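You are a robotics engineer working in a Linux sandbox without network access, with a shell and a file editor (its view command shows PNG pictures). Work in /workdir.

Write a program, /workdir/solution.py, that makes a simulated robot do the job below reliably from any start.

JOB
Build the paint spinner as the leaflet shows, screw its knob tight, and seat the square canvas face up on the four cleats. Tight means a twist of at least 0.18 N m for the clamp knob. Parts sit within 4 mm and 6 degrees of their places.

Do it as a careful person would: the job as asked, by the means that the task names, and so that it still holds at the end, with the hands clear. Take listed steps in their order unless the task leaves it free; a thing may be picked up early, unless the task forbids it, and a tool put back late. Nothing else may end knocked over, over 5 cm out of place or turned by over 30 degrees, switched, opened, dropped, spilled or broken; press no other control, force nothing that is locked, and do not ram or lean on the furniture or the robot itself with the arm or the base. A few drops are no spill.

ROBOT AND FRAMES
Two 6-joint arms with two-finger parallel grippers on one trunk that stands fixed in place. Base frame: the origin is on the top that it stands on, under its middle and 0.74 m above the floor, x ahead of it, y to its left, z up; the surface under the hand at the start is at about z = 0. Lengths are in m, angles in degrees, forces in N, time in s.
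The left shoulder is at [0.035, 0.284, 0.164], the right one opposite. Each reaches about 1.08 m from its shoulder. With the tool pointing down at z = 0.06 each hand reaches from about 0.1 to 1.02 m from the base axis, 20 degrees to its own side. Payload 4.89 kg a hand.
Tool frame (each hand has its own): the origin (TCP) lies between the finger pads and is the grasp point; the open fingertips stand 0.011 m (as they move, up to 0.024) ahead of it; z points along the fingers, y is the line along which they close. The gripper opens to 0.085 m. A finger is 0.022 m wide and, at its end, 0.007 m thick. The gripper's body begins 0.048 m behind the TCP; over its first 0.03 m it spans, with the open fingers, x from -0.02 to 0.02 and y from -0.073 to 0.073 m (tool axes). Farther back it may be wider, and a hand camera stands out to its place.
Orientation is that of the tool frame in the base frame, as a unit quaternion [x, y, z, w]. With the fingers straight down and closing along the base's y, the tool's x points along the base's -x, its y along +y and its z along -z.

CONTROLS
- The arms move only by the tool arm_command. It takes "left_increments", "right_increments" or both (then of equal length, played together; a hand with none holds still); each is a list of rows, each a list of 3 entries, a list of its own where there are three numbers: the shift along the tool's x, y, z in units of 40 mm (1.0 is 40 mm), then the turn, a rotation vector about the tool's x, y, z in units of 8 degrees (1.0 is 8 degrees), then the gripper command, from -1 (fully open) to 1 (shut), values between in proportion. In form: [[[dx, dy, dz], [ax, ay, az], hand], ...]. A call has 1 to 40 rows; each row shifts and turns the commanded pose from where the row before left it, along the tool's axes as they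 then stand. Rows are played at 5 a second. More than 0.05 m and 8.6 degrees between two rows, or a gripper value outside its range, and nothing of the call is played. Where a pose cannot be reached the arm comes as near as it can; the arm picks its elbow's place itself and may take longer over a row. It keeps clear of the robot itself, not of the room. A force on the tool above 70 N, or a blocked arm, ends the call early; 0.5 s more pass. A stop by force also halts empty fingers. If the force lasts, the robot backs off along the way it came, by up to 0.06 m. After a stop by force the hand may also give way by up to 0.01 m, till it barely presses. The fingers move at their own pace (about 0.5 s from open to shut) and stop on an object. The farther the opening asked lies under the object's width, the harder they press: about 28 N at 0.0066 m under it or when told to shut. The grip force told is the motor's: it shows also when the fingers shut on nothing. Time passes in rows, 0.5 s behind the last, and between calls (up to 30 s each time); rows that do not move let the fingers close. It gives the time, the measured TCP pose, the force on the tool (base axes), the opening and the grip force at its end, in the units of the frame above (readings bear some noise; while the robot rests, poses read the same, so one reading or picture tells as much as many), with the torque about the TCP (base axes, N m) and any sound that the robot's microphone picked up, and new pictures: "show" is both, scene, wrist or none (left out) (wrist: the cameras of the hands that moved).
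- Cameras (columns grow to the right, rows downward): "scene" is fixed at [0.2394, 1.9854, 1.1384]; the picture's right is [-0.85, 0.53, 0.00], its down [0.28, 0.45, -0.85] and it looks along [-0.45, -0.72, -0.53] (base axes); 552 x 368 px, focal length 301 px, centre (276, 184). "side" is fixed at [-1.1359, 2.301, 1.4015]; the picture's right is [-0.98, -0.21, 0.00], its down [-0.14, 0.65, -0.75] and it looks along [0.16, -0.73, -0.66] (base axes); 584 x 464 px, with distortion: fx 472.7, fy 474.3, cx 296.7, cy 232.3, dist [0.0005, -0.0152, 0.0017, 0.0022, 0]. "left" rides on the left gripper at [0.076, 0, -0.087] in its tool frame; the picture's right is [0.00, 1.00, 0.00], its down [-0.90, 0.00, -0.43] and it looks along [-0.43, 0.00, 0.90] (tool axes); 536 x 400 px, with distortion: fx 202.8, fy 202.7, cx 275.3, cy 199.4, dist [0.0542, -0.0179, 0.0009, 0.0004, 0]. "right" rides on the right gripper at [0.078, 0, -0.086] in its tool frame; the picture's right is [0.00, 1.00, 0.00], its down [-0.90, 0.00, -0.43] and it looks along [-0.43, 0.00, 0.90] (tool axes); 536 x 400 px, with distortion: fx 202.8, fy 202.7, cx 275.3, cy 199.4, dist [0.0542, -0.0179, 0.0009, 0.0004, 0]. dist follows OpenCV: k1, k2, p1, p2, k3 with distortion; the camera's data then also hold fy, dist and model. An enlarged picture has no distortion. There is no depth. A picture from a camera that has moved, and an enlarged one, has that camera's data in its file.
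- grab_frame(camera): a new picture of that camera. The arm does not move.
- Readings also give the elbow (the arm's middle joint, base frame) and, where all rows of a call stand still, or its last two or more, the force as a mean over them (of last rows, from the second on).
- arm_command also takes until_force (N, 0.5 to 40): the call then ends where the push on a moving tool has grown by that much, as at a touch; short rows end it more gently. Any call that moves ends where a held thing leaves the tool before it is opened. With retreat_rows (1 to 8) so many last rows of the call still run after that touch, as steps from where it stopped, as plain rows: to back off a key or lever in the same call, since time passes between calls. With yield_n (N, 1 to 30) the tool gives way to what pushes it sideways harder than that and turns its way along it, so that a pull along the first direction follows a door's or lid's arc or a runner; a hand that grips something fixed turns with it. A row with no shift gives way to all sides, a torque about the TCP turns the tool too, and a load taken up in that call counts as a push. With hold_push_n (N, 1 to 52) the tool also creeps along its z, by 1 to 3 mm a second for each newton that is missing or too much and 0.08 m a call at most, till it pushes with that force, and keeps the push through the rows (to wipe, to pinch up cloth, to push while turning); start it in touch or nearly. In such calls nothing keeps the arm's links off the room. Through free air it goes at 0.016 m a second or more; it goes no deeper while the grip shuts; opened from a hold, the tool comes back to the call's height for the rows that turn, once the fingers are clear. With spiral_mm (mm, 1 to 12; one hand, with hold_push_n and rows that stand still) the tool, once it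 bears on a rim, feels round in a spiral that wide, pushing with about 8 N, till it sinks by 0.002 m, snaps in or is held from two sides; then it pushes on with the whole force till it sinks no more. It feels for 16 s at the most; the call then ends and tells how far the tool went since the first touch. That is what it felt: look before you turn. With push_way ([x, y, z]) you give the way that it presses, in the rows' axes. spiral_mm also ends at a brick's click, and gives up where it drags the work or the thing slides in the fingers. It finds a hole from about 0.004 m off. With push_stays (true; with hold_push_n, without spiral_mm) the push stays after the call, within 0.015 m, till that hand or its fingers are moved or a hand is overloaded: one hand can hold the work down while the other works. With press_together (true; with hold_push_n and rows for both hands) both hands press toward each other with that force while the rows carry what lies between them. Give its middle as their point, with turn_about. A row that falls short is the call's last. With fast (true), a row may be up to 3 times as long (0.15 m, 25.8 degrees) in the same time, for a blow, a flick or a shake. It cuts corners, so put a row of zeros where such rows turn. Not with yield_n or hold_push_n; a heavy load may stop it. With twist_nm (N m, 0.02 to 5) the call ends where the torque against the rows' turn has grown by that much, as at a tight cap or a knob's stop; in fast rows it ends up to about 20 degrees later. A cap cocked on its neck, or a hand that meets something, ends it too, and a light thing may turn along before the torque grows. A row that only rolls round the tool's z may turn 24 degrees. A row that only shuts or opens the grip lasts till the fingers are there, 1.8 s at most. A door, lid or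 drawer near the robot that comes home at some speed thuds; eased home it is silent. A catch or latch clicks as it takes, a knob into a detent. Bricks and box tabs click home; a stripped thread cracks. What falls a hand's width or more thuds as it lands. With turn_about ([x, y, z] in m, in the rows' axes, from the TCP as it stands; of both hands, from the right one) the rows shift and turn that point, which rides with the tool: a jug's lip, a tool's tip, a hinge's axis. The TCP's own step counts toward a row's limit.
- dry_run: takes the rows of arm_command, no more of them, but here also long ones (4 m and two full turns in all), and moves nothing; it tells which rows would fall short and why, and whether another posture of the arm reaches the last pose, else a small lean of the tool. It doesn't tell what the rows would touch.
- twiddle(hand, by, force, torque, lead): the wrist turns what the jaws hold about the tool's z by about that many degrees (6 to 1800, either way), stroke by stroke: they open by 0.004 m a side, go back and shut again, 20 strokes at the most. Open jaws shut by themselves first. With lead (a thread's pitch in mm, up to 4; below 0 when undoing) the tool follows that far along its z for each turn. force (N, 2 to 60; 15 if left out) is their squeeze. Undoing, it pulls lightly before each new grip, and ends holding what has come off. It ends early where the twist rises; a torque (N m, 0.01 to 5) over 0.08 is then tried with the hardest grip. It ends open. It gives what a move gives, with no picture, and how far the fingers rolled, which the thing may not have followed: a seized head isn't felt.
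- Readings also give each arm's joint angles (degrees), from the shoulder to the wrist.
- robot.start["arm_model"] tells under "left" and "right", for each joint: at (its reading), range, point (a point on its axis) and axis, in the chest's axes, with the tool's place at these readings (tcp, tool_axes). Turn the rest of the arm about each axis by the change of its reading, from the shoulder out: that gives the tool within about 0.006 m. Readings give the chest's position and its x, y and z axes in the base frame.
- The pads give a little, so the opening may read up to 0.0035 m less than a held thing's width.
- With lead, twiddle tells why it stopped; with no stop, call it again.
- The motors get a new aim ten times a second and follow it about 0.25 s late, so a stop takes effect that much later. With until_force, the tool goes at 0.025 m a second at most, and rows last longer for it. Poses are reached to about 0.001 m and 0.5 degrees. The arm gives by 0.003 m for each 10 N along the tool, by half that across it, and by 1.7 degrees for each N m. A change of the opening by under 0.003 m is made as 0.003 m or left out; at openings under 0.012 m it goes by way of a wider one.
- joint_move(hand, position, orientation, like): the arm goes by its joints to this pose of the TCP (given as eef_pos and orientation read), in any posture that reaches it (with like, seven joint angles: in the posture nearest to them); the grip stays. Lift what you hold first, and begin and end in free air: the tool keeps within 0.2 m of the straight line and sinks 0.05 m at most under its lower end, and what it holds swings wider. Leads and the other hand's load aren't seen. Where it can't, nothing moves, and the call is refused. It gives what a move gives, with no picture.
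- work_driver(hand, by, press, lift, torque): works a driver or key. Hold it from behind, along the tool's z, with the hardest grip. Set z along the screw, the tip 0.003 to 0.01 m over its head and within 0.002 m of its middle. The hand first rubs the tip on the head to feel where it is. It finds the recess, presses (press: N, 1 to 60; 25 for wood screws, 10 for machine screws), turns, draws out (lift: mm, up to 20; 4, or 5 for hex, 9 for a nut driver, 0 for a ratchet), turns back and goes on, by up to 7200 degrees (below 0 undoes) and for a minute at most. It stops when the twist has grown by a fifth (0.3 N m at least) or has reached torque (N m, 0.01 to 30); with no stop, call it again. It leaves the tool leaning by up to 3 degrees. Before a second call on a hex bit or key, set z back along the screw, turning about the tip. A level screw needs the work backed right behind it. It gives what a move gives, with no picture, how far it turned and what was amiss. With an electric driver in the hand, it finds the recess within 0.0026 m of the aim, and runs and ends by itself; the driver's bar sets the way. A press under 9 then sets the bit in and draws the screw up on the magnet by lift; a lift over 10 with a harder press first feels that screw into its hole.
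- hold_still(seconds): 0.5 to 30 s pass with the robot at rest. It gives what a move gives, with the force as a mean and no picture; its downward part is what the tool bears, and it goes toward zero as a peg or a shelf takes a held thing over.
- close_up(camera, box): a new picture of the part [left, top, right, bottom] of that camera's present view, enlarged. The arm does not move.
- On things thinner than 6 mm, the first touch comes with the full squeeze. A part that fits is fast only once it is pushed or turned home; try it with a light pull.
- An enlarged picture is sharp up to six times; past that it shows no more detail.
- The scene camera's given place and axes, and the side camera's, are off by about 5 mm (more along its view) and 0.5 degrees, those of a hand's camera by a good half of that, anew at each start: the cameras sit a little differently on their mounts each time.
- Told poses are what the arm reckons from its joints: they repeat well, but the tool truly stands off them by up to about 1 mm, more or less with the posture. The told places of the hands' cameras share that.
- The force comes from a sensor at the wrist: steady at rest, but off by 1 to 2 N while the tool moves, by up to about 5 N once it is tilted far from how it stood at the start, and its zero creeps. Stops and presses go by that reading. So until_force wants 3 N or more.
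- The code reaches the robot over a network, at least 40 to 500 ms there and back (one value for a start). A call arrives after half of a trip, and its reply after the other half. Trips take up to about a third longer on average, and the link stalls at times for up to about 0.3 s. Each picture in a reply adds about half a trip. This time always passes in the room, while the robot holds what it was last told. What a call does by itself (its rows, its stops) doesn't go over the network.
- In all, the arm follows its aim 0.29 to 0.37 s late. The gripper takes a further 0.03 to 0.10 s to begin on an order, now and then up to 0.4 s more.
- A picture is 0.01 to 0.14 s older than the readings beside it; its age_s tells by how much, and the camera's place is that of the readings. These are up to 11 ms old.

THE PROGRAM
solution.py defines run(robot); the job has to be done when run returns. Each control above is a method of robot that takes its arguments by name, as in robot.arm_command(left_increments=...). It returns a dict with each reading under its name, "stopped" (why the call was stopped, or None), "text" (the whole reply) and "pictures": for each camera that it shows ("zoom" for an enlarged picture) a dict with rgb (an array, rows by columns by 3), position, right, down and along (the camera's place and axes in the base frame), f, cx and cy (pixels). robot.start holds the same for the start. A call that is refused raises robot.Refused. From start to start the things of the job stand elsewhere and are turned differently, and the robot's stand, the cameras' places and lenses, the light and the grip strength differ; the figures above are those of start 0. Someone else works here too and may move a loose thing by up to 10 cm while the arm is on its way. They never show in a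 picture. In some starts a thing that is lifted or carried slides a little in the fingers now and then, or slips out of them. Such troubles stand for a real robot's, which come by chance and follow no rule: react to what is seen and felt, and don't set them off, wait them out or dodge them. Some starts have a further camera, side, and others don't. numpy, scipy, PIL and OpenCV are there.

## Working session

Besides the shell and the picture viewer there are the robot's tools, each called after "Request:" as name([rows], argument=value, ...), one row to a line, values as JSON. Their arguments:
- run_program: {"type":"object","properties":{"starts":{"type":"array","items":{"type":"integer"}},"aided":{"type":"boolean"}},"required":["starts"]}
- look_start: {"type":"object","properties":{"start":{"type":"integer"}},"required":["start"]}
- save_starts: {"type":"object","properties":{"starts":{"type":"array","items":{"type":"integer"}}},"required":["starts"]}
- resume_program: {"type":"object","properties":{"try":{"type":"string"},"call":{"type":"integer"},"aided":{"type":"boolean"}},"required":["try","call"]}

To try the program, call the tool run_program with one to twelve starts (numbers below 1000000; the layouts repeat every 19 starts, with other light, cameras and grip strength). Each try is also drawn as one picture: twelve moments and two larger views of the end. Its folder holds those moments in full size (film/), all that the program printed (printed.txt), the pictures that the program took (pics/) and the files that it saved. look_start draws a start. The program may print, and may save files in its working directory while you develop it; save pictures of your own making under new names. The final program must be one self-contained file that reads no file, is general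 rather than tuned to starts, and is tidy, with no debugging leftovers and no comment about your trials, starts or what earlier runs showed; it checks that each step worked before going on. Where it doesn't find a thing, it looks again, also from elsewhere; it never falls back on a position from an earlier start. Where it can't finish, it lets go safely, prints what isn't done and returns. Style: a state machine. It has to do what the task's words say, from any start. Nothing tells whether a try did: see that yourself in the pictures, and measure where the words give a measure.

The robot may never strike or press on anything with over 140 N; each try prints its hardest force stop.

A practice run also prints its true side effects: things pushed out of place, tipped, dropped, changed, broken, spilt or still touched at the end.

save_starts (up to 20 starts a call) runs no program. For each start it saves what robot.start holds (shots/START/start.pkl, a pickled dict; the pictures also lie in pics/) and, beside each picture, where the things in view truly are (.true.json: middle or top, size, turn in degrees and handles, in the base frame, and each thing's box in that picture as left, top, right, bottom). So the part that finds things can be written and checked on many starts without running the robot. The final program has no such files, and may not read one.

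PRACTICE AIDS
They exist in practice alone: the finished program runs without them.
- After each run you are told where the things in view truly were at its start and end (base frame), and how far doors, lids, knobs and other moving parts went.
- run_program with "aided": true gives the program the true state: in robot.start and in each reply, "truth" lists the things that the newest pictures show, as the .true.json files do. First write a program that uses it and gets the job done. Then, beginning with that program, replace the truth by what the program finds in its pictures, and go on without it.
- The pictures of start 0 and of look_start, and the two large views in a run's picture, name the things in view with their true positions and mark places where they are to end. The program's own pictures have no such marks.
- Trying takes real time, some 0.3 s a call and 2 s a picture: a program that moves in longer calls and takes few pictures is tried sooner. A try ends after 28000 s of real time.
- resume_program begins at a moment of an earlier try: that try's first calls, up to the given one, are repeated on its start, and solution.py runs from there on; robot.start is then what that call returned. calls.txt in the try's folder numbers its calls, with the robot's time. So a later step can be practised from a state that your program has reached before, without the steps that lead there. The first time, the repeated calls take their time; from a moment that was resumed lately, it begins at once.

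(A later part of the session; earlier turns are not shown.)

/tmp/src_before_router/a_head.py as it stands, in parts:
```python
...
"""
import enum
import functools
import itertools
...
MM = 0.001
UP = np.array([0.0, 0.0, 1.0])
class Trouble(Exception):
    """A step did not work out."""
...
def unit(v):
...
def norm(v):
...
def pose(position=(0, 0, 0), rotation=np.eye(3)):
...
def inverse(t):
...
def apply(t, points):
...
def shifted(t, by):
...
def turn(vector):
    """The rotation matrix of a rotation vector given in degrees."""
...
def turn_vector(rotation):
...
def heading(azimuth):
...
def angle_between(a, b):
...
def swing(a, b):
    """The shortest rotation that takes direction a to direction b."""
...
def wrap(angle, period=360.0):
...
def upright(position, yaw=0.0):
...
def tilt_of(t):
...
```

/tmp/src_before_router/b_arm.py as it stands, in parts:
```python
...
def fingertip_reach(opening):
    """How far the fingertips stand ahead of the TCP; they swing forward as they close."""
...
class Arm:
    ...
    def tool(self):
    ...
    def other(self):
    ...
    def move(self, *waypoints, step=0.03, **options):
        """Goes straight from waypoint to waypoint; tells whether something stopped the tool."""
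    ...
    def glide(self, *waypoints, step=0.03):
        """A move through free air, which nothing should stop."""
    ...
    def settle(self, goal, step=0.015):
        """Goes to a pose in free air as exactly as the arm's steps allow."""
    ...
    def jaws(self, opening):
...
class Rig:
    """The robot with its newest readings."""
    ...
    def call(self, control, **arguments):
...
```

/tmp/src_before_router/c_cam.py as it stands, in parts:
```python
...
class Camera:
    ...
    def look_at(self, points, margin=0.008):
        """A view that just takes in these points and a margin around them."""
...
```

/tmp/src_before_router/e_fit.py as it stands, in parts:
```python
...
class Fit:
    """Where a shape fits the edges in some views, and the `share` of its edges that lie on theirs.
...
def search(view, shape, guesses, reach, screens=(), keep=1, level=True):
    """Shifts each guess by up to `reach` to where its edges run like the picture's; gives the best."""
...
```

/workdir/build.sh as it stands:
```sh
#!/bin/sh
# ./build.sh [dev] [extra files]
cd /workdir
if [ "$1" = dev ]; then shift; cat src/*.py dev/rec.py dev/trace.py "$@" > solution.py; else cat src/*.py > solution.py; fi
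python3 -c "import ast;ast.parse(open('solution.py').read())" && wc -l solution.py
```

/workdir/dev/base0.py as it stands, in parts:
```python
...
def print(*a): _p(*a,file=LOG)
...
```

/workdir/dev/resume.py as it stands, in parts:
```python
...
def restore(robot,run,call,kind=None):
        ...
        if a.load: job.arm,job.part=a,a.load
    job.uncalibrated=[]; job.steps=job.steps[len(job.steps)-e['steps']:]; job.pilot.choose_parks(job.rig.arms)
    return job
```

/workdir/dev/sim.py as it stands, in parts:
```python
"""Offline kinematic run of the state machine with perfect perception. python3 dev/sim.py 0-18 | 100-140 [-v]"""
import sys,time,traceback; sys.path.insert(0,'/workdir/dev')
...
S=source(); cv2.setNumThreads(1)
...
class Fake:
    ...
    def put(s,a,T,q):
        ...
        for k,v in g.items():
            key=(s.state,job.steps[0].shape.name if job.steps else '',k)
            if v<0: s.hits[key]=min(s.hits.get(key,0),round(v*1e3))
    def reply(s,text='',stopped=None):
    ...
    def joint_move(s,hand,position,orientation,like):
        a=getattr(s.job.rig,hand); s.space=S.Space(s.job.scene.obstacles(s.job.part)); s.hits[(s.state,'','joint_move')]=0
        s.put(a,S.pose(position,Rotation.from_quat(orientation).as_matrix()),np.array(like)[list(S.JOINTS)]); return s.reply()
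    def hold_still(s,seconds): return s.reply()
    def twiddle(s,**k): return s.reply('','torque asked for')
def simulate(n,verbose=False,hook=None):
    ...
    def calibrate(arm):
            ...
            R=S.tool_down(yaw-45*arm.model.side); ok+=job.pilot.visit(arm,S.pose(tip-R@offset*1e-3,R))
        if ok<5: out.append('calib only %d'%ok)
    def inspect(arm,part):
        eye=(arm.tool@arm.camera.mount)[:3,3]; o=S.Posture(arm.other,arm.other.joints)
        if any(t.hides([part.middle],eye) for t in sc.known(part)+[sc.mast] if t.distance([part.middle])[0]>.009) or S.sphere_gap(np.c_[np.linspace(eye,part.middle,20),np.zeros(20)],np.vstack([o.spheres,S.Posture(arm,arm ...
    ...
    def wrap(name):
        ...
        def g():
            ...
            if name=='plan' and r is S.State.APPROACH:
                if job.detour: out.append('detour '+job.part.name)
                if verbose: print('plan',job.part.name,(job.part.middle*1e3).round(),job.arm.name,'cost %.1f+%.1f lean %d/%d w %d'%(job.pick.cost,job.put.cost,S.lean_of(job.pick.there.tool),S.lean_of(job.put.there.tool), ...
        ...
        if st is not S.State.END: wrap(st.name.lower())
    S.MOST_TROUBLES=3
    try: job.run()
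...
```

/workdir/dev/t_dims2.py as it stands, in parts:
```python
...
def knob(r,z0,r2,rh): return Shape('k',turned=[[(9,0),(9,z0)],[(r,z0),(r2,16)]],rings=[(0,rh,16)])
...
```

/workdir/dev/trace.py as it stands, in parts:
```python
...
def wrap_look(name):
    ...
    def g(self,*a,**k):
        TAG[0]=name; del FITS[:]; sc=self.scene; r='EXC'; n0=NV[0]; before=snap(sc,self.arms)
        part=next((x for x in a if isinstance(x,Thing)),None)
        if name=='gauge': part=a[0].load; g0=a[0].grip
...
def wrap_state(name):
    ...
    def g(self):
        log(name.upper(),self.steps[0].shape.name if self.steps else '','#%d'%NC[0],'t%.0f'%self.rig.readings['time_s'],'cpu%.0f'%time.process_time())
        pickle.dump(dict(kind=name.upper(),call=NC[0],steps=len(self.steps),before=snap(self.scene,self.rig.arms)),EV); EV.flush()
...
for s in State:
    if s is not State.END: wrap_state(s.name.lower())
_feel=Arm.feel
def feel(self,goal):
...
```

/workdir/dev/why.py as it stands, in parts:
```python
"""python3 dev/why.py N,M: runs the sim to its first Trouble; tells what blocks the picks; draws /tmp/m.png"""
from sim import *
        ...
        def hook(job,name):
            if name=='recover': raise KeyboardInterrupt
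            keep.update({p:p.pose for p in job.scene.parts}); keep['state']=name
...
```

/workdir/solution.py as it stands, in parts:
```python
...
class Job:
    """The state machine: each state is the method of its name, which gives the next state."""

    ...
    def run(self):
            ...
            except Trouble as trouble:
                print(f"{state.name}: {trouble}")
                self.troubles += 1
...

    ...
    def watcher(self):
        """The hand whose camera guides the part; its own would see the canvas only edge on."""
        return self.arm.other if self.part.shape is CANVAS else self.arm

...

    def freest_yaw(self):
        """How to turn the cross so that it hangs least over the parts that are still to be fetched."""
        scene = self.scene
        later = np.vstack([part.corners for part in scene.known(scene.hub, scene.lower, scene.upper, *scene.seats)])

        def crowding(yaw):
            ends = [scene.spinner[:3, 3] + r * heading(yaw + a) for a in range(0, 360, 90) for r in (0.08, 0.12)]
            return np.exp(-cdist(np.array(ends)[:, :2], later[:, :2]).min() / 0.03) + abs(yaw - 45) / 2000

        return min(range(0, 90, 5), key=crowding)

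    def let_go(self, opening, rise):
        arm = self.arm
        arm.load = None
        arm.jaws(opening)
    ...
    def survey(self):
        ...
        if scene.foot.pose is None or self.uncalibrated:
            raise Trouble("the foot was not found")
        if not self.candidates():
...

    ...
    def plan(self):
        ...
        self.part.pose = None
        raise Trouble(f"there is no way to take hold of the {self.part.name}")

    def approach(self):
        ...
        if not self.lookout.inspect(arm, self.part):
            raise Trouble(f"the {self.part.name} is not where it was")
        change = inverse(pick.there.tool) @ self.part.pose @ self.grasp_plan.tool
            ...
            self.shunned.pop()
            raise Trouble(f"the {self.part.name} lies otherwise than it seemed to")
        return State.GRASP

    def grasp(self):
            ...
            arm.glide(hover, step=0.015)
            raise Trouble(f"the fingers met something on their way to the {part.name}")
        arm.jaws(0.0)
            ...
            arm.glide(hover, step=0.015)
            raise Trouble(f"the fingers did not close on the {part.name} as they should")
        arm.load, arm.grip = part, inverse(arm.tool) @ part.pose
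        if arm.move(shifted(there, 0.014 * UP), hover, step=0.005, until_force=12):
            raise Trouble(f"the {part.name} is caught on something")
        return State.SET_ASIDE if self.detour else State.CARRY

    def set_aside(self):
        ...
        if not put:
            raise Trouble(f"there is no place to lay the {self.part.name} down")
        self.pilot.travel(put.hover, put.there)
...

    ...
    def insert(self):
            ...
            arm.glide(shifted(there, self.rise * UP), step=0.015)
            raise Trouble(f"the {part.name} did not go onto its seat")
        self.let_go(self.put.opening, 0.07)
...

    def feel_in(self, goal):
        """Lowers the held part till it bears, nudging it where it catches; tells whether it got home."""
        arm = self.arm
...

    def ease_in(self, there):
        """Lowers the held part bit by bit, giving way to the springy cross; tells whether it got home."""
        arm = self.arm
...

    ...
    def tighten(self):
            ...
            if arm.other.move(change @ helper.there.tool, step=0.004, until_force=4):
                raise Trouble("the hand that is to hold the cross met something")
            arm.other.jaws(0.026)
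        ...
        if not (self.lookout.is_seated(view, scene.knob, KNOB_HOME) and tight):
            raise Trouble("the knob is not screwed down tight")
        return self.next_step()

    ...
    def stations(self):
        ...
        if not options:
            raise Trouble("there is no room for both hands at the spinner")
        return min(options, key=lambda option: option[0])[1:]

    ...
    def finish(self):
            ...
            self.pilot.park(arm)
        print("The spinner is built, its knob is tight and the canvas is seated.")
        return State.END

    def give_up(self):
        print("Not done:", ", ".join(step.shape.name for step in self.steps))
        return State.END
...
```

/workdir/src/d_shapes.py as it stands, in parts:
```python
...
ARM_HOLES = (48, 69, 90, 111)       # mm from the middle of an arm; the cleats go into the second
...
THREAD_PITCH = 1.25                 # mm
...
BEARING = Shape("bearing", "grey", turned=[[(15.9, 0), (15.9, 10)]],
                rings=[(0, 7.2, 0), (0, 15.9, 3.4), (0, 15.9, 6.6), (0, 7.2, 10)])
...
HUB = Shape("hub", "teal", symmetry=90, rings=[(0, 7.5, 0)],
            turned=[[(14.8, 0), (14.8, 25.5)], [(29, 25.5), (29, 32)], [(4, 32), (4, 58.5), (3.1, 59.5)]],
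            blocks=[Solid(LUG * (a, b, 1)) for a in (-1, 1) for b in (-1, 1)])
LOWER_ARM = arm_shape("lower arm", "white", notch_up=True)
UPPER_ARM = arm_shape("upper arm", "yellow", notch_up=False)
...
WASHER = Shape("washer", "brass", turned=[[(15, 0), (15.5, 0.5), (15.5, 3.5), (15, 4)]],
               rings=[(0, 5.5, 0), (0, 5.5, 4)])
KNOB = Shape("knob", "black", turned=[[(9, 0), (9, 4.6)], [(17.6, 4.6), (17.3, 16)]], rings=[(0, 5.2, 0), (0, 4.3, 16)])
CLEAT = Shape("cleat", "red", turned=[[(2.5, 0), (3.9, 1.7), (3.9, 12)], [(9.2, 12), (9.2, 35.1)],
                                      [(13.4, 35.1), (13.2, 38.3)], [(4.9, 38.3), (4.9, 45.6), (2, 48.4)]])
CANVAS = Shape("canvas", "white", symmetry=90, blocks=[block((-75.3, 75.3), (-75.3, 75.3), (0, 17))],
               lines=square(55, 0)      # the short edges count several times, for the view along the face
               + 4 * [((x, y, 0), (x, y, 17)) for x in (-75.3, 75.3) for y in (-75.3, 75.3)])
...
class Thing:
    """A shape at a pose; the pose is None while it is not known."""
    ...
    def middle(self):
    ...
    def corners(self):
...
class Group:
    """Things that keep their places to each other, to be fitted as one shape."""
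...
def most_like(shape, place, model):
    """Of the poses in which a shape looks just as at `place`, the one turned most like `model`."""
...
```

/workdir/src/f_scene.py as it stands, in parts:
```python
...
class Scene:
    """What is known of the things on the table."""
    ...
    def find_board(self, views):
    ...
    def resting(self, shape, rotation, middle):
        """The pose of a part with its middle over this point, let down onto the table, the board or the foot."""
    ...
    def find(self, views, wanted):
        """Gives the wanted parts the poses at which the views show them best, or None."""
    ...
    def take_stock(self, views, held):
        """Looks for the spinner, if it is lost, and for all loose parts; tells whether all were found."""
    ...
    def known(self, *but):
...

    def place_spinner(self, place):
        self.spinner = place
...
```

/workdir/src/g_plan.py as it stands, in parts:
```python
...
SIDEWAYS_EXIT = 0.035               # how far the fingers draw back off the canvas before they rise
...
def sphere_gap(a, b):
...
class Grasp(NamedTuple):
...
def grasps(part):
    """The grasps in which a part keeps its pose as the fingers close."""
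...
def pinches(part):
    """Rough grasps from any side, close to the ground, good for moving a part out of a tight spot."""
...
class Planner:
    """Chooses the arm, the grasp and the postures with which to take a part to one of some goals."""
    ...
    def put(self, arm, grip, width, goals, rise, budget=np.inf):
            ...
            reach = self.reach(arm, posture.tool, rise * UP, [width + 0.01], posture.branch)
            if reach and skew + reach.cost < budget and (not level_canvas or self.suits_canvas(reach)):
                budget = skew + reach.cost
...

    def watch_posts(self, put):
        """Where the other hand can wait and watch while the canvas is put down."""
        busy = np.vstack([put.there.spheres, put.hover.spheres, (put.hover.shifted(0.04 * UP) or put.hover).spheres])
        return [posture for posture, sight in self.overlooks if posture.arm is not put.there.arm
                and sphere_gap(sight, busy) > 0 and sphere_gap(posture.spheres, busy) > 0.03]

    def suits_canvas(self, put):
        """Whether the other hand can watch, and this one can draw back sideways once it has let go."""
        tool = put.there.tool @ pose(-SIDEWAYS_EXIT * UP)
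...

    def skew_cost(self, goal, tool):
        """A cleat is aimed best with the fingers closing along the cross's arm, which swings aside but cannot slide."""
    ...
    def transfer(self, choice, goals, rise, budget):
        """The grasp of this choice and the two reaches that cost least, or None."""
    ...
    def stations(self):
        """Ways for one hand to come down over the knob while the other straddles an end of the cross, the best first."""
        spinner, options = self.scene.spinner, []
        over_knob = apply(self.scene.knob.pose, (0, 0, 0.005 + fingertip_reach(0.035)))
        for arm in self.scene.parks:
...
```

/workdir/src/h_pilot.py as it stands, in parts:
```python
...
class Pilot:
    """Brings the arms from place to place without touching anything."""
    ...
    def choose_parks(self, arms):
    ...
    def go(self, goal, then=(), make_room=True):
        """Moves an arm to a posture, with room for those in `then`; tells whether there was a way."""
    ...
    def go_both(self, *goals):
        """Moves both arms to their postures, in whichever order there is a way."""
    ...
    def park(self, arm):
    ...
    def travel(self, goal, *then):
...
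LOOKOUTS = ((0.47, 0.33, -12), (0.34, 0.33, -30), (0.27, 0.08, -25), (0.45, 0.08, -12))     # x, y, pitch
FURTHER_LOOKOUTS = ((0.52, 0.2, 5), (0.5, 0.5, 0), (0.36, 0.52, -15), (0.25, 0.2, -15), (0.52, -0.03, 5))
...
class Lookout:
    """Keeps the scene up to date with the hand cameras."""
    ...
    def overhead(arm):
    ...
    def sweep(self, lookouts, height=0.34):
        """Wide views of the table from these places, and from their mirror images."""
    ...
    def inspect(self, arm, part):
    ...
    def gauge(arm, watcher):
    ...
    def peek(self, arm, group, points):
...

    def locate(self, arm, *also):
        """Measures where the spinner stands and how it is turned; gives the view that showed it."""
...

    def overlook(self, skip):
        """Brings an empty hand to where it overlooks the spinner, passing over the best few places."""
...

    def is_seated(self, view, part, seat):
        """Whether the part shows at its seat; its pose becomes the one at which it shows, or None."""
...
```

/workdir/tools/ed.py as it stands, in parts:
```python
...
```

```bash
cd /workdir && cat > src/i_job.py <<'E'


# ------------------------------------------------------------------------------------------- the job

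class Step:
    """One step of the leaflet, with its lengths given in millimetres."""

    def __init__(self, words, shape, height, entry=0.0, fall=0.0, yaw=0.0, out=0.0):
        self.words, self.shape = words, shape
        self.seat = upright((height * UP + out * heading(yaw)) * MM, yaw)   # in the spinner's frame
        self.entry = entry * MM     # how far above its seat the part first meets the spinner
        self.fall = fall * MM       # how far above its seat it is let go, where it must not be pressed


TIGHTENING = Step("screw the knob tight", KNOB, 82)
LEAFLET = [Step("slide the bearing onto the spindle", BEARING, 24, 32),
           Step("set the hub on the bearing", HUB, 34, 22),
           Step("lay the lower arm into the hub", LOWER_ARM, 66, 27.5),
           Step("lay the upper arm across it", UPPER_ARM, 66, 27.5, yaw=90),
           Step("put the washer on the stud", WASHER, 78, 15.5, fall=3.5),
           Step("start the knob on the stud", KNOB, 90.3, 3.2),
           TIGHTENING,
           *[Step("put in a cleat", CLEAT, 67, 11, fall=2, yaw=yaw, out=ARM_HOLES[1]) for yaw in (0, 180, 90, 270)],
           Step("seat the canvas", CANVAS, 105.3, 10, fall=2, yaw=45)]
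KNOB_TORQUE = 0.3                   # N m, well over the 0.18 that count as tight
KNOB_TRAVEL = 10 * MM               # the fingers follow the knob down no farther than this
OUTWARD_BIAS = 0.3 * MM             # a hole that is pressed on tips outward, so its pin is aimed that way
NUDGES = ((0, 0, 0), (0, 1, 0), (0, -1, 0), (1, 0, 0), (-1, 0, 0), (0, 0, 2), (0, 0, -2),    # mm, mm, degrees
          (1, 1, 0), (-1, 1, 0), (-1, -1, 0), (1, -1, 0))
MOST_TROUBLES = 12                  # at one step
MOST_FUMBLES = 3                    # in one grip, before the part is laid down and taken anew


class State(enum.Enum):
    START = enum.auto()
    CALIBRATE = enum.auto()
    SURVEY = enum.auto()
    DECIDE = enum.auto()
    PLAN = enum.auto()
    APPROACH = enum.auto()
    GRASP = enum.auto()
    SET_ASIDE = enum.auto()
    CARRY = enum.auto()
    INSERT = enum.auto()
    CHECK = enum.auto()
    TIGHTEN = enum.auto()
    AUDIT = enum.auto()
    RECOVER = enum.auto()
    FINISH = enum.auto()
    GIVE_UP = enum.auto()
    END = enum.auto()


class Job:
    """The state machine: each state is the method of its name, which gives the next state."""

    def __init__(self, robot):
        self.rig, self.scene = Rig(robot), Scene()
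        self.pilot = Pilot(self.scene)
        self.lookout = Lookout(self.rig, self.scene, self.pilot)
        self.uncalibrated = list(self.rig.arms)
        self.views = []             # wide views that have not yet been searched for the parts
        self.done = set()           # the steps of the leaflet that have been seen to be done
        self.in_doubt = False       # whether the spinner may have changed since it was last seen
        self.troubles = collections.Counter()   # for each count of steps done
        self.fumbles = 0
        self.shunned = []           # the grasps that have been tried at this step
        self.moved = set()          # the parts that have been laid down elsewhere
        self.detour = False         # whether the part must first be laid down in a freer place
        self.step = self.part = self.origin = self.arm = self.grasp_plan = self.pick = self.put = None

    def run(self):
        state = State.START
        while state is not State.END:
            try:
                state = getattr(self, state.name.lower())()
            except Trouble as trouble:
                print(f"{state.name}: {trouble}")
                state = State.RECOVER

    # What the states share

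    @property
    def to_do(self):
        return [step for step in LEAFLET if step not in self.done]

    @property
    def shape(self):
        """The shape of the part that is due."""
        return self.to_do[0].shape

    @property
    def open_steps(self):
        """The steps that this part can do; a cleat may take any free hole."""
        return [step for step in self.to_do if step.shape is self.shape and step is not TIGHTENING]

    @property
    def candidates(self):
        return [part for part in self.scene.known(*self.scene.seats) if part.shape is self.shape]

    @property
    def holding(self):
        return any(arm.load for arm in self.rig.arms)

    @property
    def rise(self):
        return {CANVAS: 0.04, CLEAT: 0.032}.get(self.part.shape, 0.07)

    @property
    def watcher(self):
        """The hand whose camera guides the part; its own would see the canvas only edge on."""
        return self.arm.other if self.part.shape is CANVAS else self.arm

    def goals(self, steps):
        """The poses in which the part may be let go."""
        return [self.scene.spinner @ step.seat @ upright(step.fall * UP, yaw)
                for step in steps for yaw in range(0, 360, step.shape.symmetry or 15)]

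    def spare_places(self, as_it_is):
        """Poses in which the part can be laid down, in its present attitude or in the one that suits it best."""
        part, axis = self.part, self.part.pose[:3, 2]
        if part.shape is CANVAS:
            return []
        rest = turn(80 * unit(np.cross(UP, axis + (1e-6, 0, 0)))) @ UP if part.shape is CLEAT else UP
        attitude = swing(axis, axis if as_it_is else rest) @ part.pose[:3, :3]
        return [shifted(place, 0.002 * UP) for place in self.scene.spare_places(part, attitude)]

    def let_go(self, opening):
        arm = self.arm
        arm.load = None
        arm.jaws(opening)
        sideways = self.part.shape is CANVAS and tilt_of(self.part.pose) < 45
        out = arm.aim @ pose(-SIDEWAYS_EXIT * sideways * UP)
        arm.glide(out, out, shifted(out, (0.04 if sideways else 0.07) * UP), step=0.015)

    def verify(self, arm, part, step):
        """Looks whether the part sits as the step asks, and if so counts the step as done."""
        if self.lookout.is_seated(arm, part, step.seat):
            self.scene.build_in(part, step.seat)
            self.done.add(step)
        return step in self.done

    # The states

    def start(self):
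        for arm in self.rig.arms:
            arm.glide(self.lookout.overhead(arm), step=0.04)
        return State.DECIDE

    def decide(self):
        if self.uncalibrated:
            return State.CALIBRATE
        if self.scene.lost:
            return State.SURVEY
        if self.holding and (self.detour or self.fumbles >= MOST_FUMBLES or self.part.shape is not self.shape):
            return State.SET_ASIDE
        if self.in_doubt:
            return State.AUDIT
        if self.holding:
            return State.CARRY
        if not self.to_do:
            return State.FINISH
        if self.to_do[0] is TIGHTENING:
            return State.TIGHTEN
        return State.PLAN if self.candidates else State.SURVEY

    def calibrate(self):
        scene = self.scene
        self.views = self.lookout.sweep(LOOKOUTS + FURTHER_LOOKOUTS * bool(self.troubles))
        scene.find_board(self.views)
        scene.find(self.views, [scene.foot, scene.canvas])
        if scene.foot.pose is None:
            raise Trouble("the foot was not found")
        self.pilot.choose_parks(self.rig.arms)
        while self.uncalibrated:
            self.lookout.calibrate(self.uncalibrated[0])
            self.uncalibrated.pop(0)
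        scene.find_board(self.views)
        return State.SURVEY

    def survey(self):
        scene, held = self.scene, [arm.load for arm in self.rig.arms]
        self.in_doubt |= scene.lost
        views, self.views = self.views or self.lookout.sweep(LOOKOUTS), []
        if not scene.take_stock(views, held):
            scene.take_stock(views + self.lookout.sweep(FURTHER_LOOKOUTS), held)
        scene.lost = False
        if not self.candidates and self.to_do[0] is not TIGHTENING:
            self.in_doubt = True
            raise Trouble(f"the {self.shape.name} was not found")
        return State.DECIDE

    def plan(self):
        scene = self.scene
        if self.shape is HUB:
            scene.place_spinner(upright(scene.spinner[:3, 3], scene.freest_yaw()))
        for way, dearest in (("direct", 6), ("direct", 11), ("aside", 20), ("direct", np.inf), ("pinch", np.inf)):
            for self.part in sorted(self.candidates, key=lambda part: tilt_of(part.pose) > 45):
                if way == "aside" and self.part in self.moved:
                    continue
                self.detour = way != "direct"
                goals = self.spare_places(as_it_is=way == "pinch") if self.detour else self.goals(self.open_steps)
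                choice = pinches(self.part) if way == "pinch" else grasps(self.part)
                plan = Planner(scene, self.part, self.shunned).transfer(choice, goals, self.rise, dearest)
                if plan:
                    self.grasp_plan, self.pick, self.put = plan
                    self.arm = self.pick.there.arm
                    self.shunned.append((self.arm, self.pick.there.tool))
                    return State.APPROACH
        self.part.pose = None
        raise Trouble(f"there is no way to take hold of the {self.part.name}")

    def approach(self):
        arm, pick = self.arm, self.pick
        arm.jaws(pick.opening)
        if not self.pilot.go(pick.hover, (pick.there, self.put.hover, self.put.there)):
            self.pilot.travel(pick.hover, pick.there)
        if not self.lookout.inspect(arm, self.part):
            raise Trouble(f"the {self.part.name} is not where it was")
        change = inverse(pick.there.tool) @ self.part.pose @ self.grasp_plan.tool
        if norm(change[:3, 3]) > 0.004 or norm(turn_vector(change[:3, :3])) > 7:
            self.shunned.pop()
            raise Trouble(f"the {self.part.name} lies otherwise than it seemed to")
        return State.GRASP

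    def grasp(self):
        arm, part, pick = self.arm, self.part, self.pick
        there = part.pose @ self.grasp_plan.tool
        hover = shifted(there, pick.hover.tool[:3, 3] - pick.there.tool[:3, 3])
        arm.settle(hover)
        if arm.move(there, step=0.004, until_force=5) and norm(arm.tool[:3, 3] - there[:3, 3]) > 0.002:
            arm.glide(hover, step=0.015)
            raise Trouble(f"the fingers met something on their way to the {part.name}")
        arm.jaws(0.0)
        if abs(arm.width + 0.001 - self.grasp_plan.width) > self.grasp_plan.leeway:
            arm.jaws(pick.opening)
            arm.glide(hover, step=0.015)
            raise Trouble(f"the fingers did not close on the {part.name} as they should")
        arm.load, arm.grip = part, inverse(arm.tool) @ part.pose
        self.origin, self.fumbles = part.pose, 0
        if arm.move(shifted(there, 0.014 * UP), hover, step=0.005, until_force=12):
            arm.move(there, step=0.005, until_force=12)
            arm.load = None
            arm.jaws(pick.opening)
            arm.glide(hover, step=0.015)
            raise Trouble(f"the {part.name} is caught on something")
        return State.DECIDE

    def set_aside(self):
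        arm, planner = self.arm, Planner(self.scene, self.part)
        choices = [self.spare_places(as_it_is) for as_it_is in (self.grasp_plan.leeway > 0.003, True)]
        for goals in filter(None, choices + [[shifted(self.origin, 0.002 * UP)]]):
            put = planner.put(arm, arm.grip, arm.width, goals, self.rise)
            if put and self.pilot.go(put.hover, [put.there]):
                arm.move(shifted(put.there.tool, -0.006 * UP), step=0.003, until_force=4)
                self.let_go(put.opening)
                self.moved.add(self.part)
                return State.RECOVER
        raise Trouble(f"there is no place to lay the {self.part.name} down")

    def carry(self):
        arm, planner = self.arm, Planner(self.scene, self.part)
        if self.watcher is arm:
            self.lookout.gauge(arm, arm)
        self.put = planner.put(arm, arm.grip, arm.width, self.goals(self.open_steps), self.rise)
        if not self.put:
            return State.SET_ASIDE
        if self.watcher is arm:
            self.pilot.travel(self.put.hover, self.put.there)
        elif not any(self.pilot.go_both(self.put.hover, post) for post in planner.watch_posts(self.put)[:4]):
            raise Trouble("there is no free way to the spinner for both hands")
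        return State.INSERT

    def insert(self):
        scene, arm, part = self.scene, self.arm, self.part
        self.lookout.locate(self.watcher)
        self.lookout.gauge(arm, self.watcher)
        step = self.step = min(self.open_steps, key=lambda step: norm((scene.spinner @ step.seat - part.pose)[:2, 3]))
        goal = most_like(part.shape, self.goals([step])[0], part.pose)
        if angle_between(part.pose[:3, 2], UP) > 8:
            raise Trouble(f"the {part.name} has turned in the fingers")
        if part.shape is CLEAT:
            goal = self.lookout.find_hole(arm, goal)
            goal = shifted(goal, OUTWARD_BIAS * unit((goal - scene.spinner)[:3, 3] * (1, 1, 0)))
        there = goal @ inverse(arm.grip)
        arm.settle(shifted(there, (step.entry - step.fall + 0.003) * UP))
        self.in_doubt = True
        home = self.ease_in(there) if part.shape in (CLEAT, CANVAS) else self.feel_in(goal)
        if not home:
            self.in_doubt = part.shape is CANVAS
            arm.glide(shifted(arm.aim, step.entry * UP), step=0.002)
            arm.glide(shifted(there, self.rise * UP), step=0.015)
            raise Trouble(f"the {part.name} did not go onto its seat")
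        self.let_go(self.put.opening)
        return State.CHECK

    def feel_in(self, goal):
        """Lowers the held part till it bears, nudging it where it catches; tells whether it got home."""
        arm = self.arm
        for x, y, spin in NUDGES:
            there = goal @ upright((x * MM, y * MM, 0), spin) @ inverse(arm.grip)
            level = shifted(there, UP * (arm.aim[2, 3] - there[2, 3]))
            arm.move(level)
            arm.move(there, step=0.002, until_force=9, yield_n=1.5)
            if arm.tool[2, 3] - there[2, 3] < 0.0015:
                return True
        return False

    def ease_in(self, there):
        """Lowers the held part bit by bit, giving way to the springy cross; tells whether it got home."""
        arm, most = self.arm, 1.2 if self.part.shape is CANVAS else 2.2
        free, push = arm.feel(arm.aim), np.zeros(3)
        for _ in range(30):
            bears = push[2] > 1.2
            if norm(push[:2]) > (0.35 if bears else 0.7):
                shift = 0.8 * MM * unit(push * (1, 1, 0))
            elif push[2] > most or arm.tool[2, 3] - there[2, 3] < 0.5 * MM:
                return not bears
            else:
                shift = -MM * UP
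            push = arm.feel(shifted(arm.aim, shift)) - free
        return False

    def check(self):
        if self.part.shape is not CANVAS:
            self.lookout.locate(self.watcher)
        if not self.verify(self.watcher, self.part, self.step):
            raise Trouble(f"the {self.part.name} does not sit in its place")
        self.shunned = []
        self.in_doubt = len(self.to_do) == 1    # the cleats are counted over before the canvas hides them
        return State.DECIDE

    def tighten(self):
        scene = self.scene
        for worker, helper in Planner(scene, None).stations()[:6]:
            for reach in (worker, helper):
                reach.there.arm.jaws(reach.opening)
            if self.pilot.go_both(worker.hover, helper.hover):
                break
        else:
            raise Trouble("there is no room for both hands at the spinner")
        arm, before = worker.there.arm, scene.spinner
        self.lookout.locate(arm)
        change = scene.spinner @ inverse(before)
        self.in_doubt = True
        try:
            arm.other.settle(change @ helper.hover.tool)
            if arm.other.move(change @ helper.there.tool, step=0.004, until_force=4):
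                raise Trouble("the hand that is to hold the cross met something")
            arm.other.jaws(0.028)
            arm.settle(change @ worker.there.tool)
            tight = self.screw(arm)
        finally:
            for reach in (worker, helper):
                hand = reach.there.arm
                hand.jaws(reach.opening)
                hand.glide(shifted(hand.aim, reach.hover.tool[:3, 3] - reach.there.tool[:3, 3]), step=0.015)
        self.lookout.locate(arm)
        if not (tight and self.verify(arm, scene.knob, TIGHTENING)):
            raise Trouble("the knob is not screwed down tight")
        self.in_doubt = False
        return State.DECIDE

    def screw(self, arm):
        """Turns the knob down, stroke by stroke; tells whether the twist rose to the torque wanted."""
        lowest = arm.tool[2, 3] - KNOB_TRAVEL
        for _ in range(5):
            angle = float(np.clip(360 * (arm.tool[2, 3] - lowest) / (THREAD_PITCH * MM), 30, 1800))
            reply = self.rig.call("twiddle", hand=arm.name, by=angle, lead=THREAD_PITCH, torque=KNOB_TORQUE)
            arm.aim, arm.opening = arm.tool, arm.width
            if "torque asked for" in (reply["stopped"] or ""):
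                return True
        return False

    def audit(self):
        """Looks the spinner over from above, for the part that is due and for the cleats."""
        scene, shape = self.scene, self.shape
        arm = self.lookout.overlook(self.troubles[len(self.done)])
        if shape is CANVAS:
            self.count_over(arm, CANVAS)
            shape = CLEAT
        if self.to_do:
            self.lookout.locate(arm, *[Thing(shape, scene.spinner @ step.seat) for step in self.to_do if step.shape is shape])
            self.count_over(arm, shape)
        self.in_doubt = False
        return State.DECIDE

    def count_over(self, arm, shape):
        """Forgets which parts of this shape are built in, and finds it out anew."""
        scene = self.scene
        steps = [step for step in LEAFLET if step.shape is shape and step is not TIGHTENING]
        seats = [(scene.spinner @ step.seat)[:3, 3] for step in steps]
        parts = [part for part in scene.parts if part.shape is shape and part is not arm.other.load
                 and (part.pose is None or cdist([part.pose[:3, 3]], seats).min() < 0.035)]
        for part in parts:
            scene.seats.pop(part, None)
            part.pose = None
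        self.done -= set(steps)
        for step in steps:
            unplaced = [part for part in parts if part.pose is None]
            if unplaced:
                self.verify(arm, unplaced[0], step)

    def recover(self):
        self.troubles[len(self.done)] += 1
        self.fumbles += 1
        if self.troubles[len(self.done)] > MOST_TROUBLES:
            return State.GIVE_UP
        if self.holding:
            self.rig.call("hold_still", seconds=1.0)
            if self.arm.width < 0.004:
                self.arm.load = self.part.pose = None
                self.in_doubt = True
        return State.DECIDE

    def finish(self):
        for arm in self.rig.arms:
            self.pilot.park(arm)
        print("The spinner is built, its knob is tight and the canvas is seated.")
        return State.END

    def give_up(self):
        with contextlib.suppress(Trouble):
            if self.holding:
                self.set_aside()
        with contextlib.suppress(Trouble):
            if self.holding:
                self.arm.move(shifted(self.arm.aim, -self.arm.aim[2, 3] * UP), step=0.005, until_force=4)
                self.let_go(self.arm.width + 0.01)
        for arm in self.rig.arms:
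            with contextlib.suppress(Trouble):
                self.pilot.park(arm)
        print("Not done:", "; ".join(step.words for step in self.to_do))
        return State.END


def run(robot):
    Job(robot).run()
E
PYTHONPATH=tools python3 - <<'E'
from ed import *
sub('src/a_head.py','import enum\n','import collections\nimport contextlib\nimport enum\n')
f='src/h_pilot.py'
between(f,"    def locate(self, arm, *also):","    def overlook(self, skip):",'''    def locate(self, arm, *screens):
        """Measures where the spinner stands and how it is turned; it is trouble if it has moved far."""
        scene = self.scene
        parts = [part for part in scene.seats if part not in (scene.foot, scene.bearing)] or list(scene.seats)
        group = Group([Thing(part.shape, scene.seats[part]) for part in parts])
        radius = 0.08 if scene.lower in parts or screens else 0.03
        ring = [radius * heading(a) + (group.middle[2] + z) * UP for a in range(0, 360, 45) for z in (-0.005, 0.025)]
        view = self.peek(arm, group, apply(scene.spinner, ring))
        screens = scene.known(*parts) + list(screens)

        def fit_within(reach, yaws):
            guesses = [scene.spinner @ upright((0, 0, 0), yaw) for yaw in (yaws if scene.hub in parts else [0])]
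            guess = search(view, group, guesses, reach, screens)[0]
            return Fit([view], group, guess, (0.003, 0.003, 0, 0, 0, 3 * (scene.hub in parts)), screens)

        near = far = fit_within(0.006, range(-6, 7, 2))
        if near.share < 0.45:
            far = fit_within(0.03, range(0, 360, 3))
        scene.lost = max(near.share, far.share) < 0.3
        if scene.lost:
            raise Trouble("the spinner is not where it was")
        if far.share > near.share + 0.1:
            scene.place_spinner(far.pose)
            raise Trouble("the spinner has moved or turned")
        scene.place_spinner(near.pose)

''')
between(f,"    def is_seated(self, view, part, seat):",None,'''    def is_seated(self, arm, part, seat):
        """Whether the part shows down on its seat; its pose becomes the one at which it shows, or None."""
        shape, screens = part.shape, self.scene.known(part)
        guess = place = self.scene.spinner @ seat
        view = arm.camera.look_at(apply(place, shape.corners.clip(-0.08, 0.08)), 0.012)
        play = 0.002 if shape is CANVAS else 0.0005
        if shape is CANVAS:
            guess = search(view, shape, [place @ upright((0, 0, 0), yaw) for yaw in range(-45, 45)], 0.006, screens)[0]
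        fits = [Fit([view], shape, shifted(guess, rise * MM * UP), (play, play, 0.002, 1, 1, 2), screens)
                for rise in (0, *range(-9 if shape is KNOB else 3, 30, 3))]
        fit = max(fits, key=lambda fit: fit.share + 0.08 * (fit is fits[0]))
        part.pose = fit.pose if fit.share > 0.45 else None
        miss = apply(fit.pose, shape.middle) - apply(place, shape.middle)
        return fit.share > 0.45 and norm(miss[:2]) < 0.005 and miss[2] < 0.0045 and tilt_of(fit.pose) < 5
''')
sub('src/f_scene.py','''    def place_spinner(self, place):''','''    def freest_yaw(self):
        """How to turn the cross so that it hangs least over the parts that are still to be fetched."""
        def crowding(yaw, parts):
            ends = np.array([self.spinner[:3, 3] + r * heading(yaw) for r in (-0.12, -0.08, 0.08, 0.12)])
            return sum(np.exp(-cdist(ends[:, :2], apply(part.pose, part.shape.skin)[:, :2]).min() / 0.025) for part in parts)

        earlier = (self.hub, self.lower, *self.seats)
        return min(range(0, 180, 5), key=lambda yaw: abs(wrap(yaw - 45, 90)) / 2000 + crowding(yaw, self.known(*earlier))
                   + crowding(yaw + 90, self.known(self.upper, *earlier)))

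    def build_in(self, part, seat):
        self.seats[part], part.pose = seat, self.spinner @ seat

    def place_spinner(self, place):''')
# dev tools
for f in('dev/sim.py','dev/trace.py'):
    s=open(f).read().replace('job.steps','job.to_do').replace('self.steps','self.to_do'); open(f,'w').write(s)
sub('dev/sim.py',"        if ok<5: out.append('calib only %d'%ok)\n","        if ok<5: out.append('calib only %d'%ok)\n        sc.place_spinner(S.pose(sc.foot.pose[:3,3]))\n")
sub('dev/sim.py',"if job.detour: out.append('detour '+job.part.name)","if job.detour: out.append(('pinch ' if job.grasp_plan.leeway>.004 else 'detour ')+job.part.name)")
sub('dev/sim.py',"            if v<0: s.hits","            if v<-.0006 and key[::2]!=('set_aside','hand'): s.hits")
sub('dev/sim.py',"S.MOST_TROUBLES=3","S.MOST_TROUBLES=4")
sub('dev/sim.py',"; s.hits[(s.state,'','joint_move')]=0","; s.state in('carry','finish') or s.hits.update({(s.state,'','joint_move'):0})")
sub('dev/why.py',"if name=='recover': raise","if name=='recover' and keep['state']!='set_aside': raise")
sub('dev/trace.py',"steps=len(self.to_do),","done=[LEAFLET.index(s) for s in self.done],origin=self.origin,")
sub('dev/trace.py',"    if s is not State.END: wrap_state","    if s not in(State.END,State.DECIDE): wrap_state")
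sub('dev/trace.py',"part=next((x for x in a if isinstance(x,Thing)),None)","part=next((x for x in a if x in sc.parts),None)")
sub('dev/resume.py',"job.steps=job.steps[len(job.steps)-e['steps']:];","job.done={LEAFLET[k] for k in e['done']}; job.origin=e['origin']; job.grasp_plan=Grasp(None,0,0);")
E
export OMP_NUM_THREADS=1 OPENBLAS_NUM_THREADS=1; time python3 dev/sim.py 5,10,113,115,118,121,129,131,132,136,137,145,147,148,152
```

```text
5 ok t605 cpu17 ['detour cleat'] 
10 ok t569 cpu18 ['detour cleat'] 
118 ok t605 cpu19 ['pinch hub'] 
121 ok t586 cpu26 ['pinch cleat'] 
129 ok t580 cpu22  insert/canvas/arm:-6 finish//arm:-6
131 ok t596 cpu20 ['pinch cleat'] 
132 FAIL t289 cpu9 ['pinch upper arm', 'upper arm PLAN: there is no way to take hold of the upper arm x4'] 
136 ok t600 cpu22 ['pinch cleat'] 
137 ok t622 cpu18 ['pinch cleat'] 
145 ok t594 cpu19 ['pinch cleat'] 
148 ok t650 cpu26 ['pinch cleat x2'] 
152 FAIL t185 cpu17 ['pinch bearing', 'bearing PLAN: there is no way to take hold of the bearing x4'] 
clean 3 of 15 time,cpu [573.      16.6667]
real	2m32.577s
user	4m51.614s
sys	0m0.304s
```

```bash
cd /workdir && PYTHONPATH=tools python3 - <<'E'
from ed import *
sub('src/i_job.py',"""                self.moved.add(self.part)
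""","""                part.pose = self.scene.resting(part.shape, part.pose[:3, :3], part.middle)
                self.moved.add(part)
""")
sub('src/i_job.py',"""        arm, planner = self.arm, Planner(self.scene, self.part)
        choices""","""        arm, part, planner = self.arm, self.part, Planner(self.scene, self.part)
        choices""")
sub('src/i_job.py',"no place to lay the {self.part.name} down","no place to lay the {part.name} down")
between('src/g_plan.py',"    def watch_posts(self, put):","    def skew_cost",'''    def watch_posts(self, put):
        """Where the other hand can watch while this one puts the canvas down and draws back sideways."""
        away = self.reach(put.there.arm, put.there.tool @ pose(-SIDEWAYS_EXIT * UP), 0.04 * UP, [put.opening], put.there.branch)
        busy = away and np.vstack([posture.spheres for posture in (put.there, put.hover, away.there, away.hover)])
        return [posture for posture, sight in self.overlooks if away and posture.arm is not put.there.arm
                and sphere_gap(sight, busy) > 0 and sphere_gap(posture.spheres, busy) > 0.03]

''')
sub('src/g_plan.py',"self.suits_canvas(reach)","self.watch_posts(reach)")
sub('src/g_plan.py',"over_knob = apply(self.scene.knob.pose, (0, 0, 0.005 + fingertip_reach(0.035)))","over_knob = apply(spinner, (0, 0, 0.092 + fingertip_reach(0.035)))")
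E
export OMP_NUM_THREADS=1 OPENBLAS_NUM_THREADS=1; time python3 dev/sim.py 129,132,152,9; ./build.sh dev
```

```text
129 ok t580 cpu33 ['canvas CARRY: there is no free way to the spinner for both hands'] 
132 ok t605 cpu19 ['pinch upper arm'] 
152 ok t592 cpu24 ['pinch bearing'] 
clean 1 of 4 time,cpu [556.  13.]
2188 solution.py
real	0m49.400s
user	1m31.576s
sys	0m0.166s
```

Request:
run_program(starts=[9,10,11,17], aided=true)

```text
start 9: the program ran to its end; ended at 1039 s after 463 calls; force stops 0; side effects: none; picture: runs/029_start9/film.png
truly, at the start (base frame, m): spinner foot middle [0.402, 0.075, 0.037], turned -179.0 degrees; thrust bearing middle [0.174, 0.421, 0.014], turned -111.0 degrees; spinner hub middle [0.203, 0.095, 0.039], turned -47.0 degrees; lower arm middle [0.295, 0.33, 0.015], turned -90.0 degrees; upper arm middle [0.393, 0.343, 0.015], turned 107.0 degrees; brass washer middle [0.195, -0.115, 0.019], turned -90.0 degrees; canvas cleat middle [0.285, -0.033, 0.033], turned 169.0 degrees; canvas cleat middle [0.311, -0.34, 0.033], turned 146.0 degrees; canvas cleat middle [0.325, -0.219, 0.033], turned -151.0 degrees; canvas cleat middle [0.324, -0.292, 0.033], turned -167.0 degrees; square canvas middle [0.39, -0.185, 0.085], turned -90.0 degrees; clamp knob middle [0.106, 0.086, 0.008], turned 102.0 degrees; spinner leaflet middle [0.585, 0.057, 0.133], turned -90.0 degrees; spinner board middle [0.305, 0.065, 0.017], turned -90.0 degrees; mailer leaflet middle [0.574, 0.585, 0.133], turned -90.0 degrees
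truly, at the end (base frame, m): spinner foot middle [0.402, 0.075, 0.037], turned -179.0 degrees; thrust bearing middle [0.402, 0.075, 0.038], turned -52.0 degrees; spinner hub middle [0.402, 0.075, 0.073], turned -100.0 degrees; lower arm middle [0.402, 0.074, 0.081], turned 171.0 degrees; upper arm middle [0.402, 0.074, 0.081], turned 81.0 degrees; canvas cleat middle [0.412, 0.142, 0.1], turned -169.0 degrees; canvas cleat middle [0.333, 0.086, 0.1], turned 127.0 degrees; canvas cleat middle [0.391, 0.006, 0.1], turned -83.0 degrees; square canvas middle [0.401, 0.074, 0.122], turned 126.0 degrees; clamp knob middle [0.402, 0.075, 0.099], turned -107.0 degrees
GRASP: the right arm cannot reach its pose
CARRY: the right arm cannot reach its pose
INSERT: the spinner is not where it was
CARRY: the hub slipped out of the fingers
The spinner is built, its knob is tight and the canvas is seated.

start 10: the program ran to its end; ended at 1807 s after 1098 calls; force stops 0; side effects: none; picture: runs/029_start10/film.png
truly, at the start (base frame, m): spinner foot middle [0.416, -0.014, 0.037], turned 122.0 degrees; spinner hub middle [0.192, 0.343, 0.039], turned 116.0 degrees; lower arm middle [0.337, 0.341, 0.015], turned -103.0 degrees; upper arm middle [0.437, 0.332, 0.015], turned -105.0 degrees; canvas cleat middle [0.383, -0.17, 0.033], turned -154.0 degrees; canvas cleat middle [0.498, -0.258, 0.033], turned 177.0 degrees; canvas cleat middle [0.378, -0.308, 0.021], turned 93.0 degrees; canvas cleat middle [0.327, -0.439, 0.012], turned 132.0 degrees; square canvas middle [0.44, -0.235, 0.085], turned -90.0 degrees; clamp knob middle [0.251, -0.291, 0.017], turned -141.0 degrees; spinner leaflet middle [0.63, 0.015, 0.133], turned -90.0 degrees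; mailer leaflet middle [0.623, 0.535, 0.133], turned -90.0 degrees; spinner board middle [0.355, 0.015, 0.017], turned -90.0 degrees
truly, at the end (base frame, m): spinner foot middle [0.416, -0.014, 0.037], turned 122.0 degrees; thrust bearing middle [0.416, -0.014, 0.038], turned -58.0 degrees; spinner hub middle [0.416, -0.014, 0.073], turned 49.0 degrees; lower arm middle [0.416, -0.014, 0.081], turned -131.0 degrees; upper arm middle [0.416, -0.014, 0.081], turned -40.0 degrees; brass washer middle [0.416, -0.015, 0.089], turned -1.0 degrees; canvas cleat middle [0.462, 0.038, 0.1], turned 148.0 degrees; canvas cleat middle [0.537, -0.212, 0.012], turned -148.0 degrees; canvas cleat middle [0.371, -0.067, 0.1], turned 16.0 degrees; canvas cleat middle [0.519, 0.158, 0.019], turned 66.0 degrees; square canvas middle [0.44, -0.235, 0.085], turned -90.0 degrees; clamp knob middle [0.416, -0.014, 0.099], turned 172.0 degrees
INSERT: the cleat did not go onto its seat
SURVEY: the cleat was not found
SURVEY: the cleat was not found
SURVEY: the cleat was not found
SURVEY: the cleat was not found
SURVEY: the cleat was not found
SURVEY: the cleat was not found
SURVEY: the cleat was not found
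SURVEY: the cleat was not found
SURVEY: the cleat was not found
SURVEY: the cleat was not found
SURVEY: the cleat was not found
SURVEY: the cleat was not found
SURVEY: the cleat was not found
Not done: put in a cleat; put in a cleat; seat the canvas

start 11: the program ran to its end; ended at 1015 s after 392 calls; force stops 0; side effects: none; picture: runs/029_start11/film.png
truly, at the start (base frame, m): spinner foot middle [0.302, -0.07, 0.037], turned -147.0 degrees; thrust bearing middle [0.13, -0.2, 0.011], turned -139.0 degrees; spinner hub middle [0.21, 0.264, 0.039], turned -56.0 degrees; lower arm middle [0.294, 0.302, 0.015], turned 96.0 degrees; upper arm middle [0.367, 0.173, 0.015], turned 96.0 degrees; brass washer middle [0.192, -0.252, 0.019], turned -90.0 degrees; canvas cleat middle [0.271, -0.195, 0.033], turned -74.0 degrees; canvas cleat middle [0.314, -0.319, 0.033], turned 25.0 degrees; canvas cleat middle [0.447, -0.367, 0.033], turned 141.0 degrees; square canvas middle [0.387, -0.321, 0.085], turned -90.0 degrees; clamp knob middle [0.193, -0.445, 0.017], turned 56.0 degrees; spinner leaflet middle [0.58, -0.085, 0.133], turned -90.0 degrees; mailer leaflet middle [0.574, 0.435, 0.133], turned -90.0 degrees; spinner board middle [0.301, -0.072, 0.017], turned -90.0 degrees
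truly, at the end (base frame, m): spinner foot middle [0.301, -0.07, 0.037], turned -147.0 degrees; spinner hub middle [0.301, -0.069, 0.073], turned -58.0 degrees; lower arm middle [0.301, -0.069, 0.081], turned 122.0 degrees; upper arm middle [0.301, -0.07, 0.081], turned -146.0 degrees; canvas cleat middle [0.243, -0.107, 0.1], turned -72.0 degrees; canvas cleat middle [0.358, -0.032, 0.1], turned 8.0 degrees; canvas cleat middle [0.264, -0.012, 0.1], turned -49.0 degrees; square canvas middle [0.299, -0.069, 0.122], turned -13.0 degrees; clamp knob middle [0.301, -0.069, 0.099], turned 168.0 degrees
APPROACH: the bearing lies otherwise than it seemed to
The spinner is built, its knob is tight and the canvas is seated.

start 17: the program ran to its end; ended at 1946 s after 1058 calls; force stops 0; side effects: none; picture: runs/029_start17/film.png
truly, at the start (base frame, m): spinner foot middle [0.438, -0.061, 0.037], turned -91.0 degrees; thrust bearing middle [0.261, 0.078, 0.014], turned 11.0 degrees; spinner hub middle [0.15, 0.237, 0.027], turned -125.0 degrees; lower arm middle [0.345, 0.23, 0.015], turned -90.0 degrees; upper arm middle [0.448, 0.257, 0.015], turned -99.0 degrees; brass washer middle [0.245, -0.215, 0.019], turned -90.0 degrees; canvas cleat middle [0.378, 0.075, 0.033], turned -31.0 degrees; canvas cleat middle [0.368, -0.477, 0.012], turned -162.0 degrees; canvas cleat middle [0.492, -0.357, 0.033], turned -172.0 degrees; canvas cleat middle [0.497, -0.267, 0.033], turned 95.0 degrees; square canvas middle [0.44, -0.285, 0.085], turned -90.0 degrees; clamp knob middle [0.298, -0.032, 0.017], turned -155.0 degrees; spinner leaflet middle [0.637, -0.071, 0.133], turned -91.0 degrees; mailer leaflet middle [0.624, 0.485, 0.133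], turned -90.0 degrees; spinner board middle [0.355, -0.035, 0.017], turned -90.0 degrees
truly, at the end (base frame, m): spinner foot middle [0.438, -0.061, 0.037], turned -91.0 degrees; spinner hub middle [0.438, -0.061, 0.073], turned 47.0 degrees; lower arm middle [0.438, -0.061, 0.081], turned -42.0 degrees; upper arm middle [0.438, -0.061, 0.081], turned 47.0 degrees; canvas cleat middle [0.527, 0.034, 0.017], turned -52.0 degrees; canvas cleat middle [0.485, -0.011, 0.1], turned -62.0 degrees; canvas cleat middle [0.391, -0.112, 0.1], turned 79.0 degrees; canvas cleat middle [0.387, -0.015, 0.1], turned 107.0 degrees; square canvas middle [0.44, -0.285, 0.085], turned -90.0 degrees; clamp knob middle [0.438, -0.061, 0.099], turned -42.0 degrees
APPROACH: the hub is not where it was
APPROACH: the hub is not where it was
APPROACH: the hub is not where it was
INSERT: the cleat did not go onto its seat
INSERT: the cleat did not go onto its seat
INSERT: the cleat did not go onto its seat
INSERT: the cleat did not go onto its seat
INSERT: the cleat did not go onto its seat
INSERT: the cleat did not go onto its seat
SURVEY: the cleat was not found
SURVEY: the cleat was not found
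SURVEY: the cleat was not found
SURVEY: the cleat was not found
SURVEY: the cleat was not found
SURVEY: the cleat was not found
SURVEY: the cleat was not found
SURVEY: the cleat was not found
Not done: put in a cleat; seat the canvas
```

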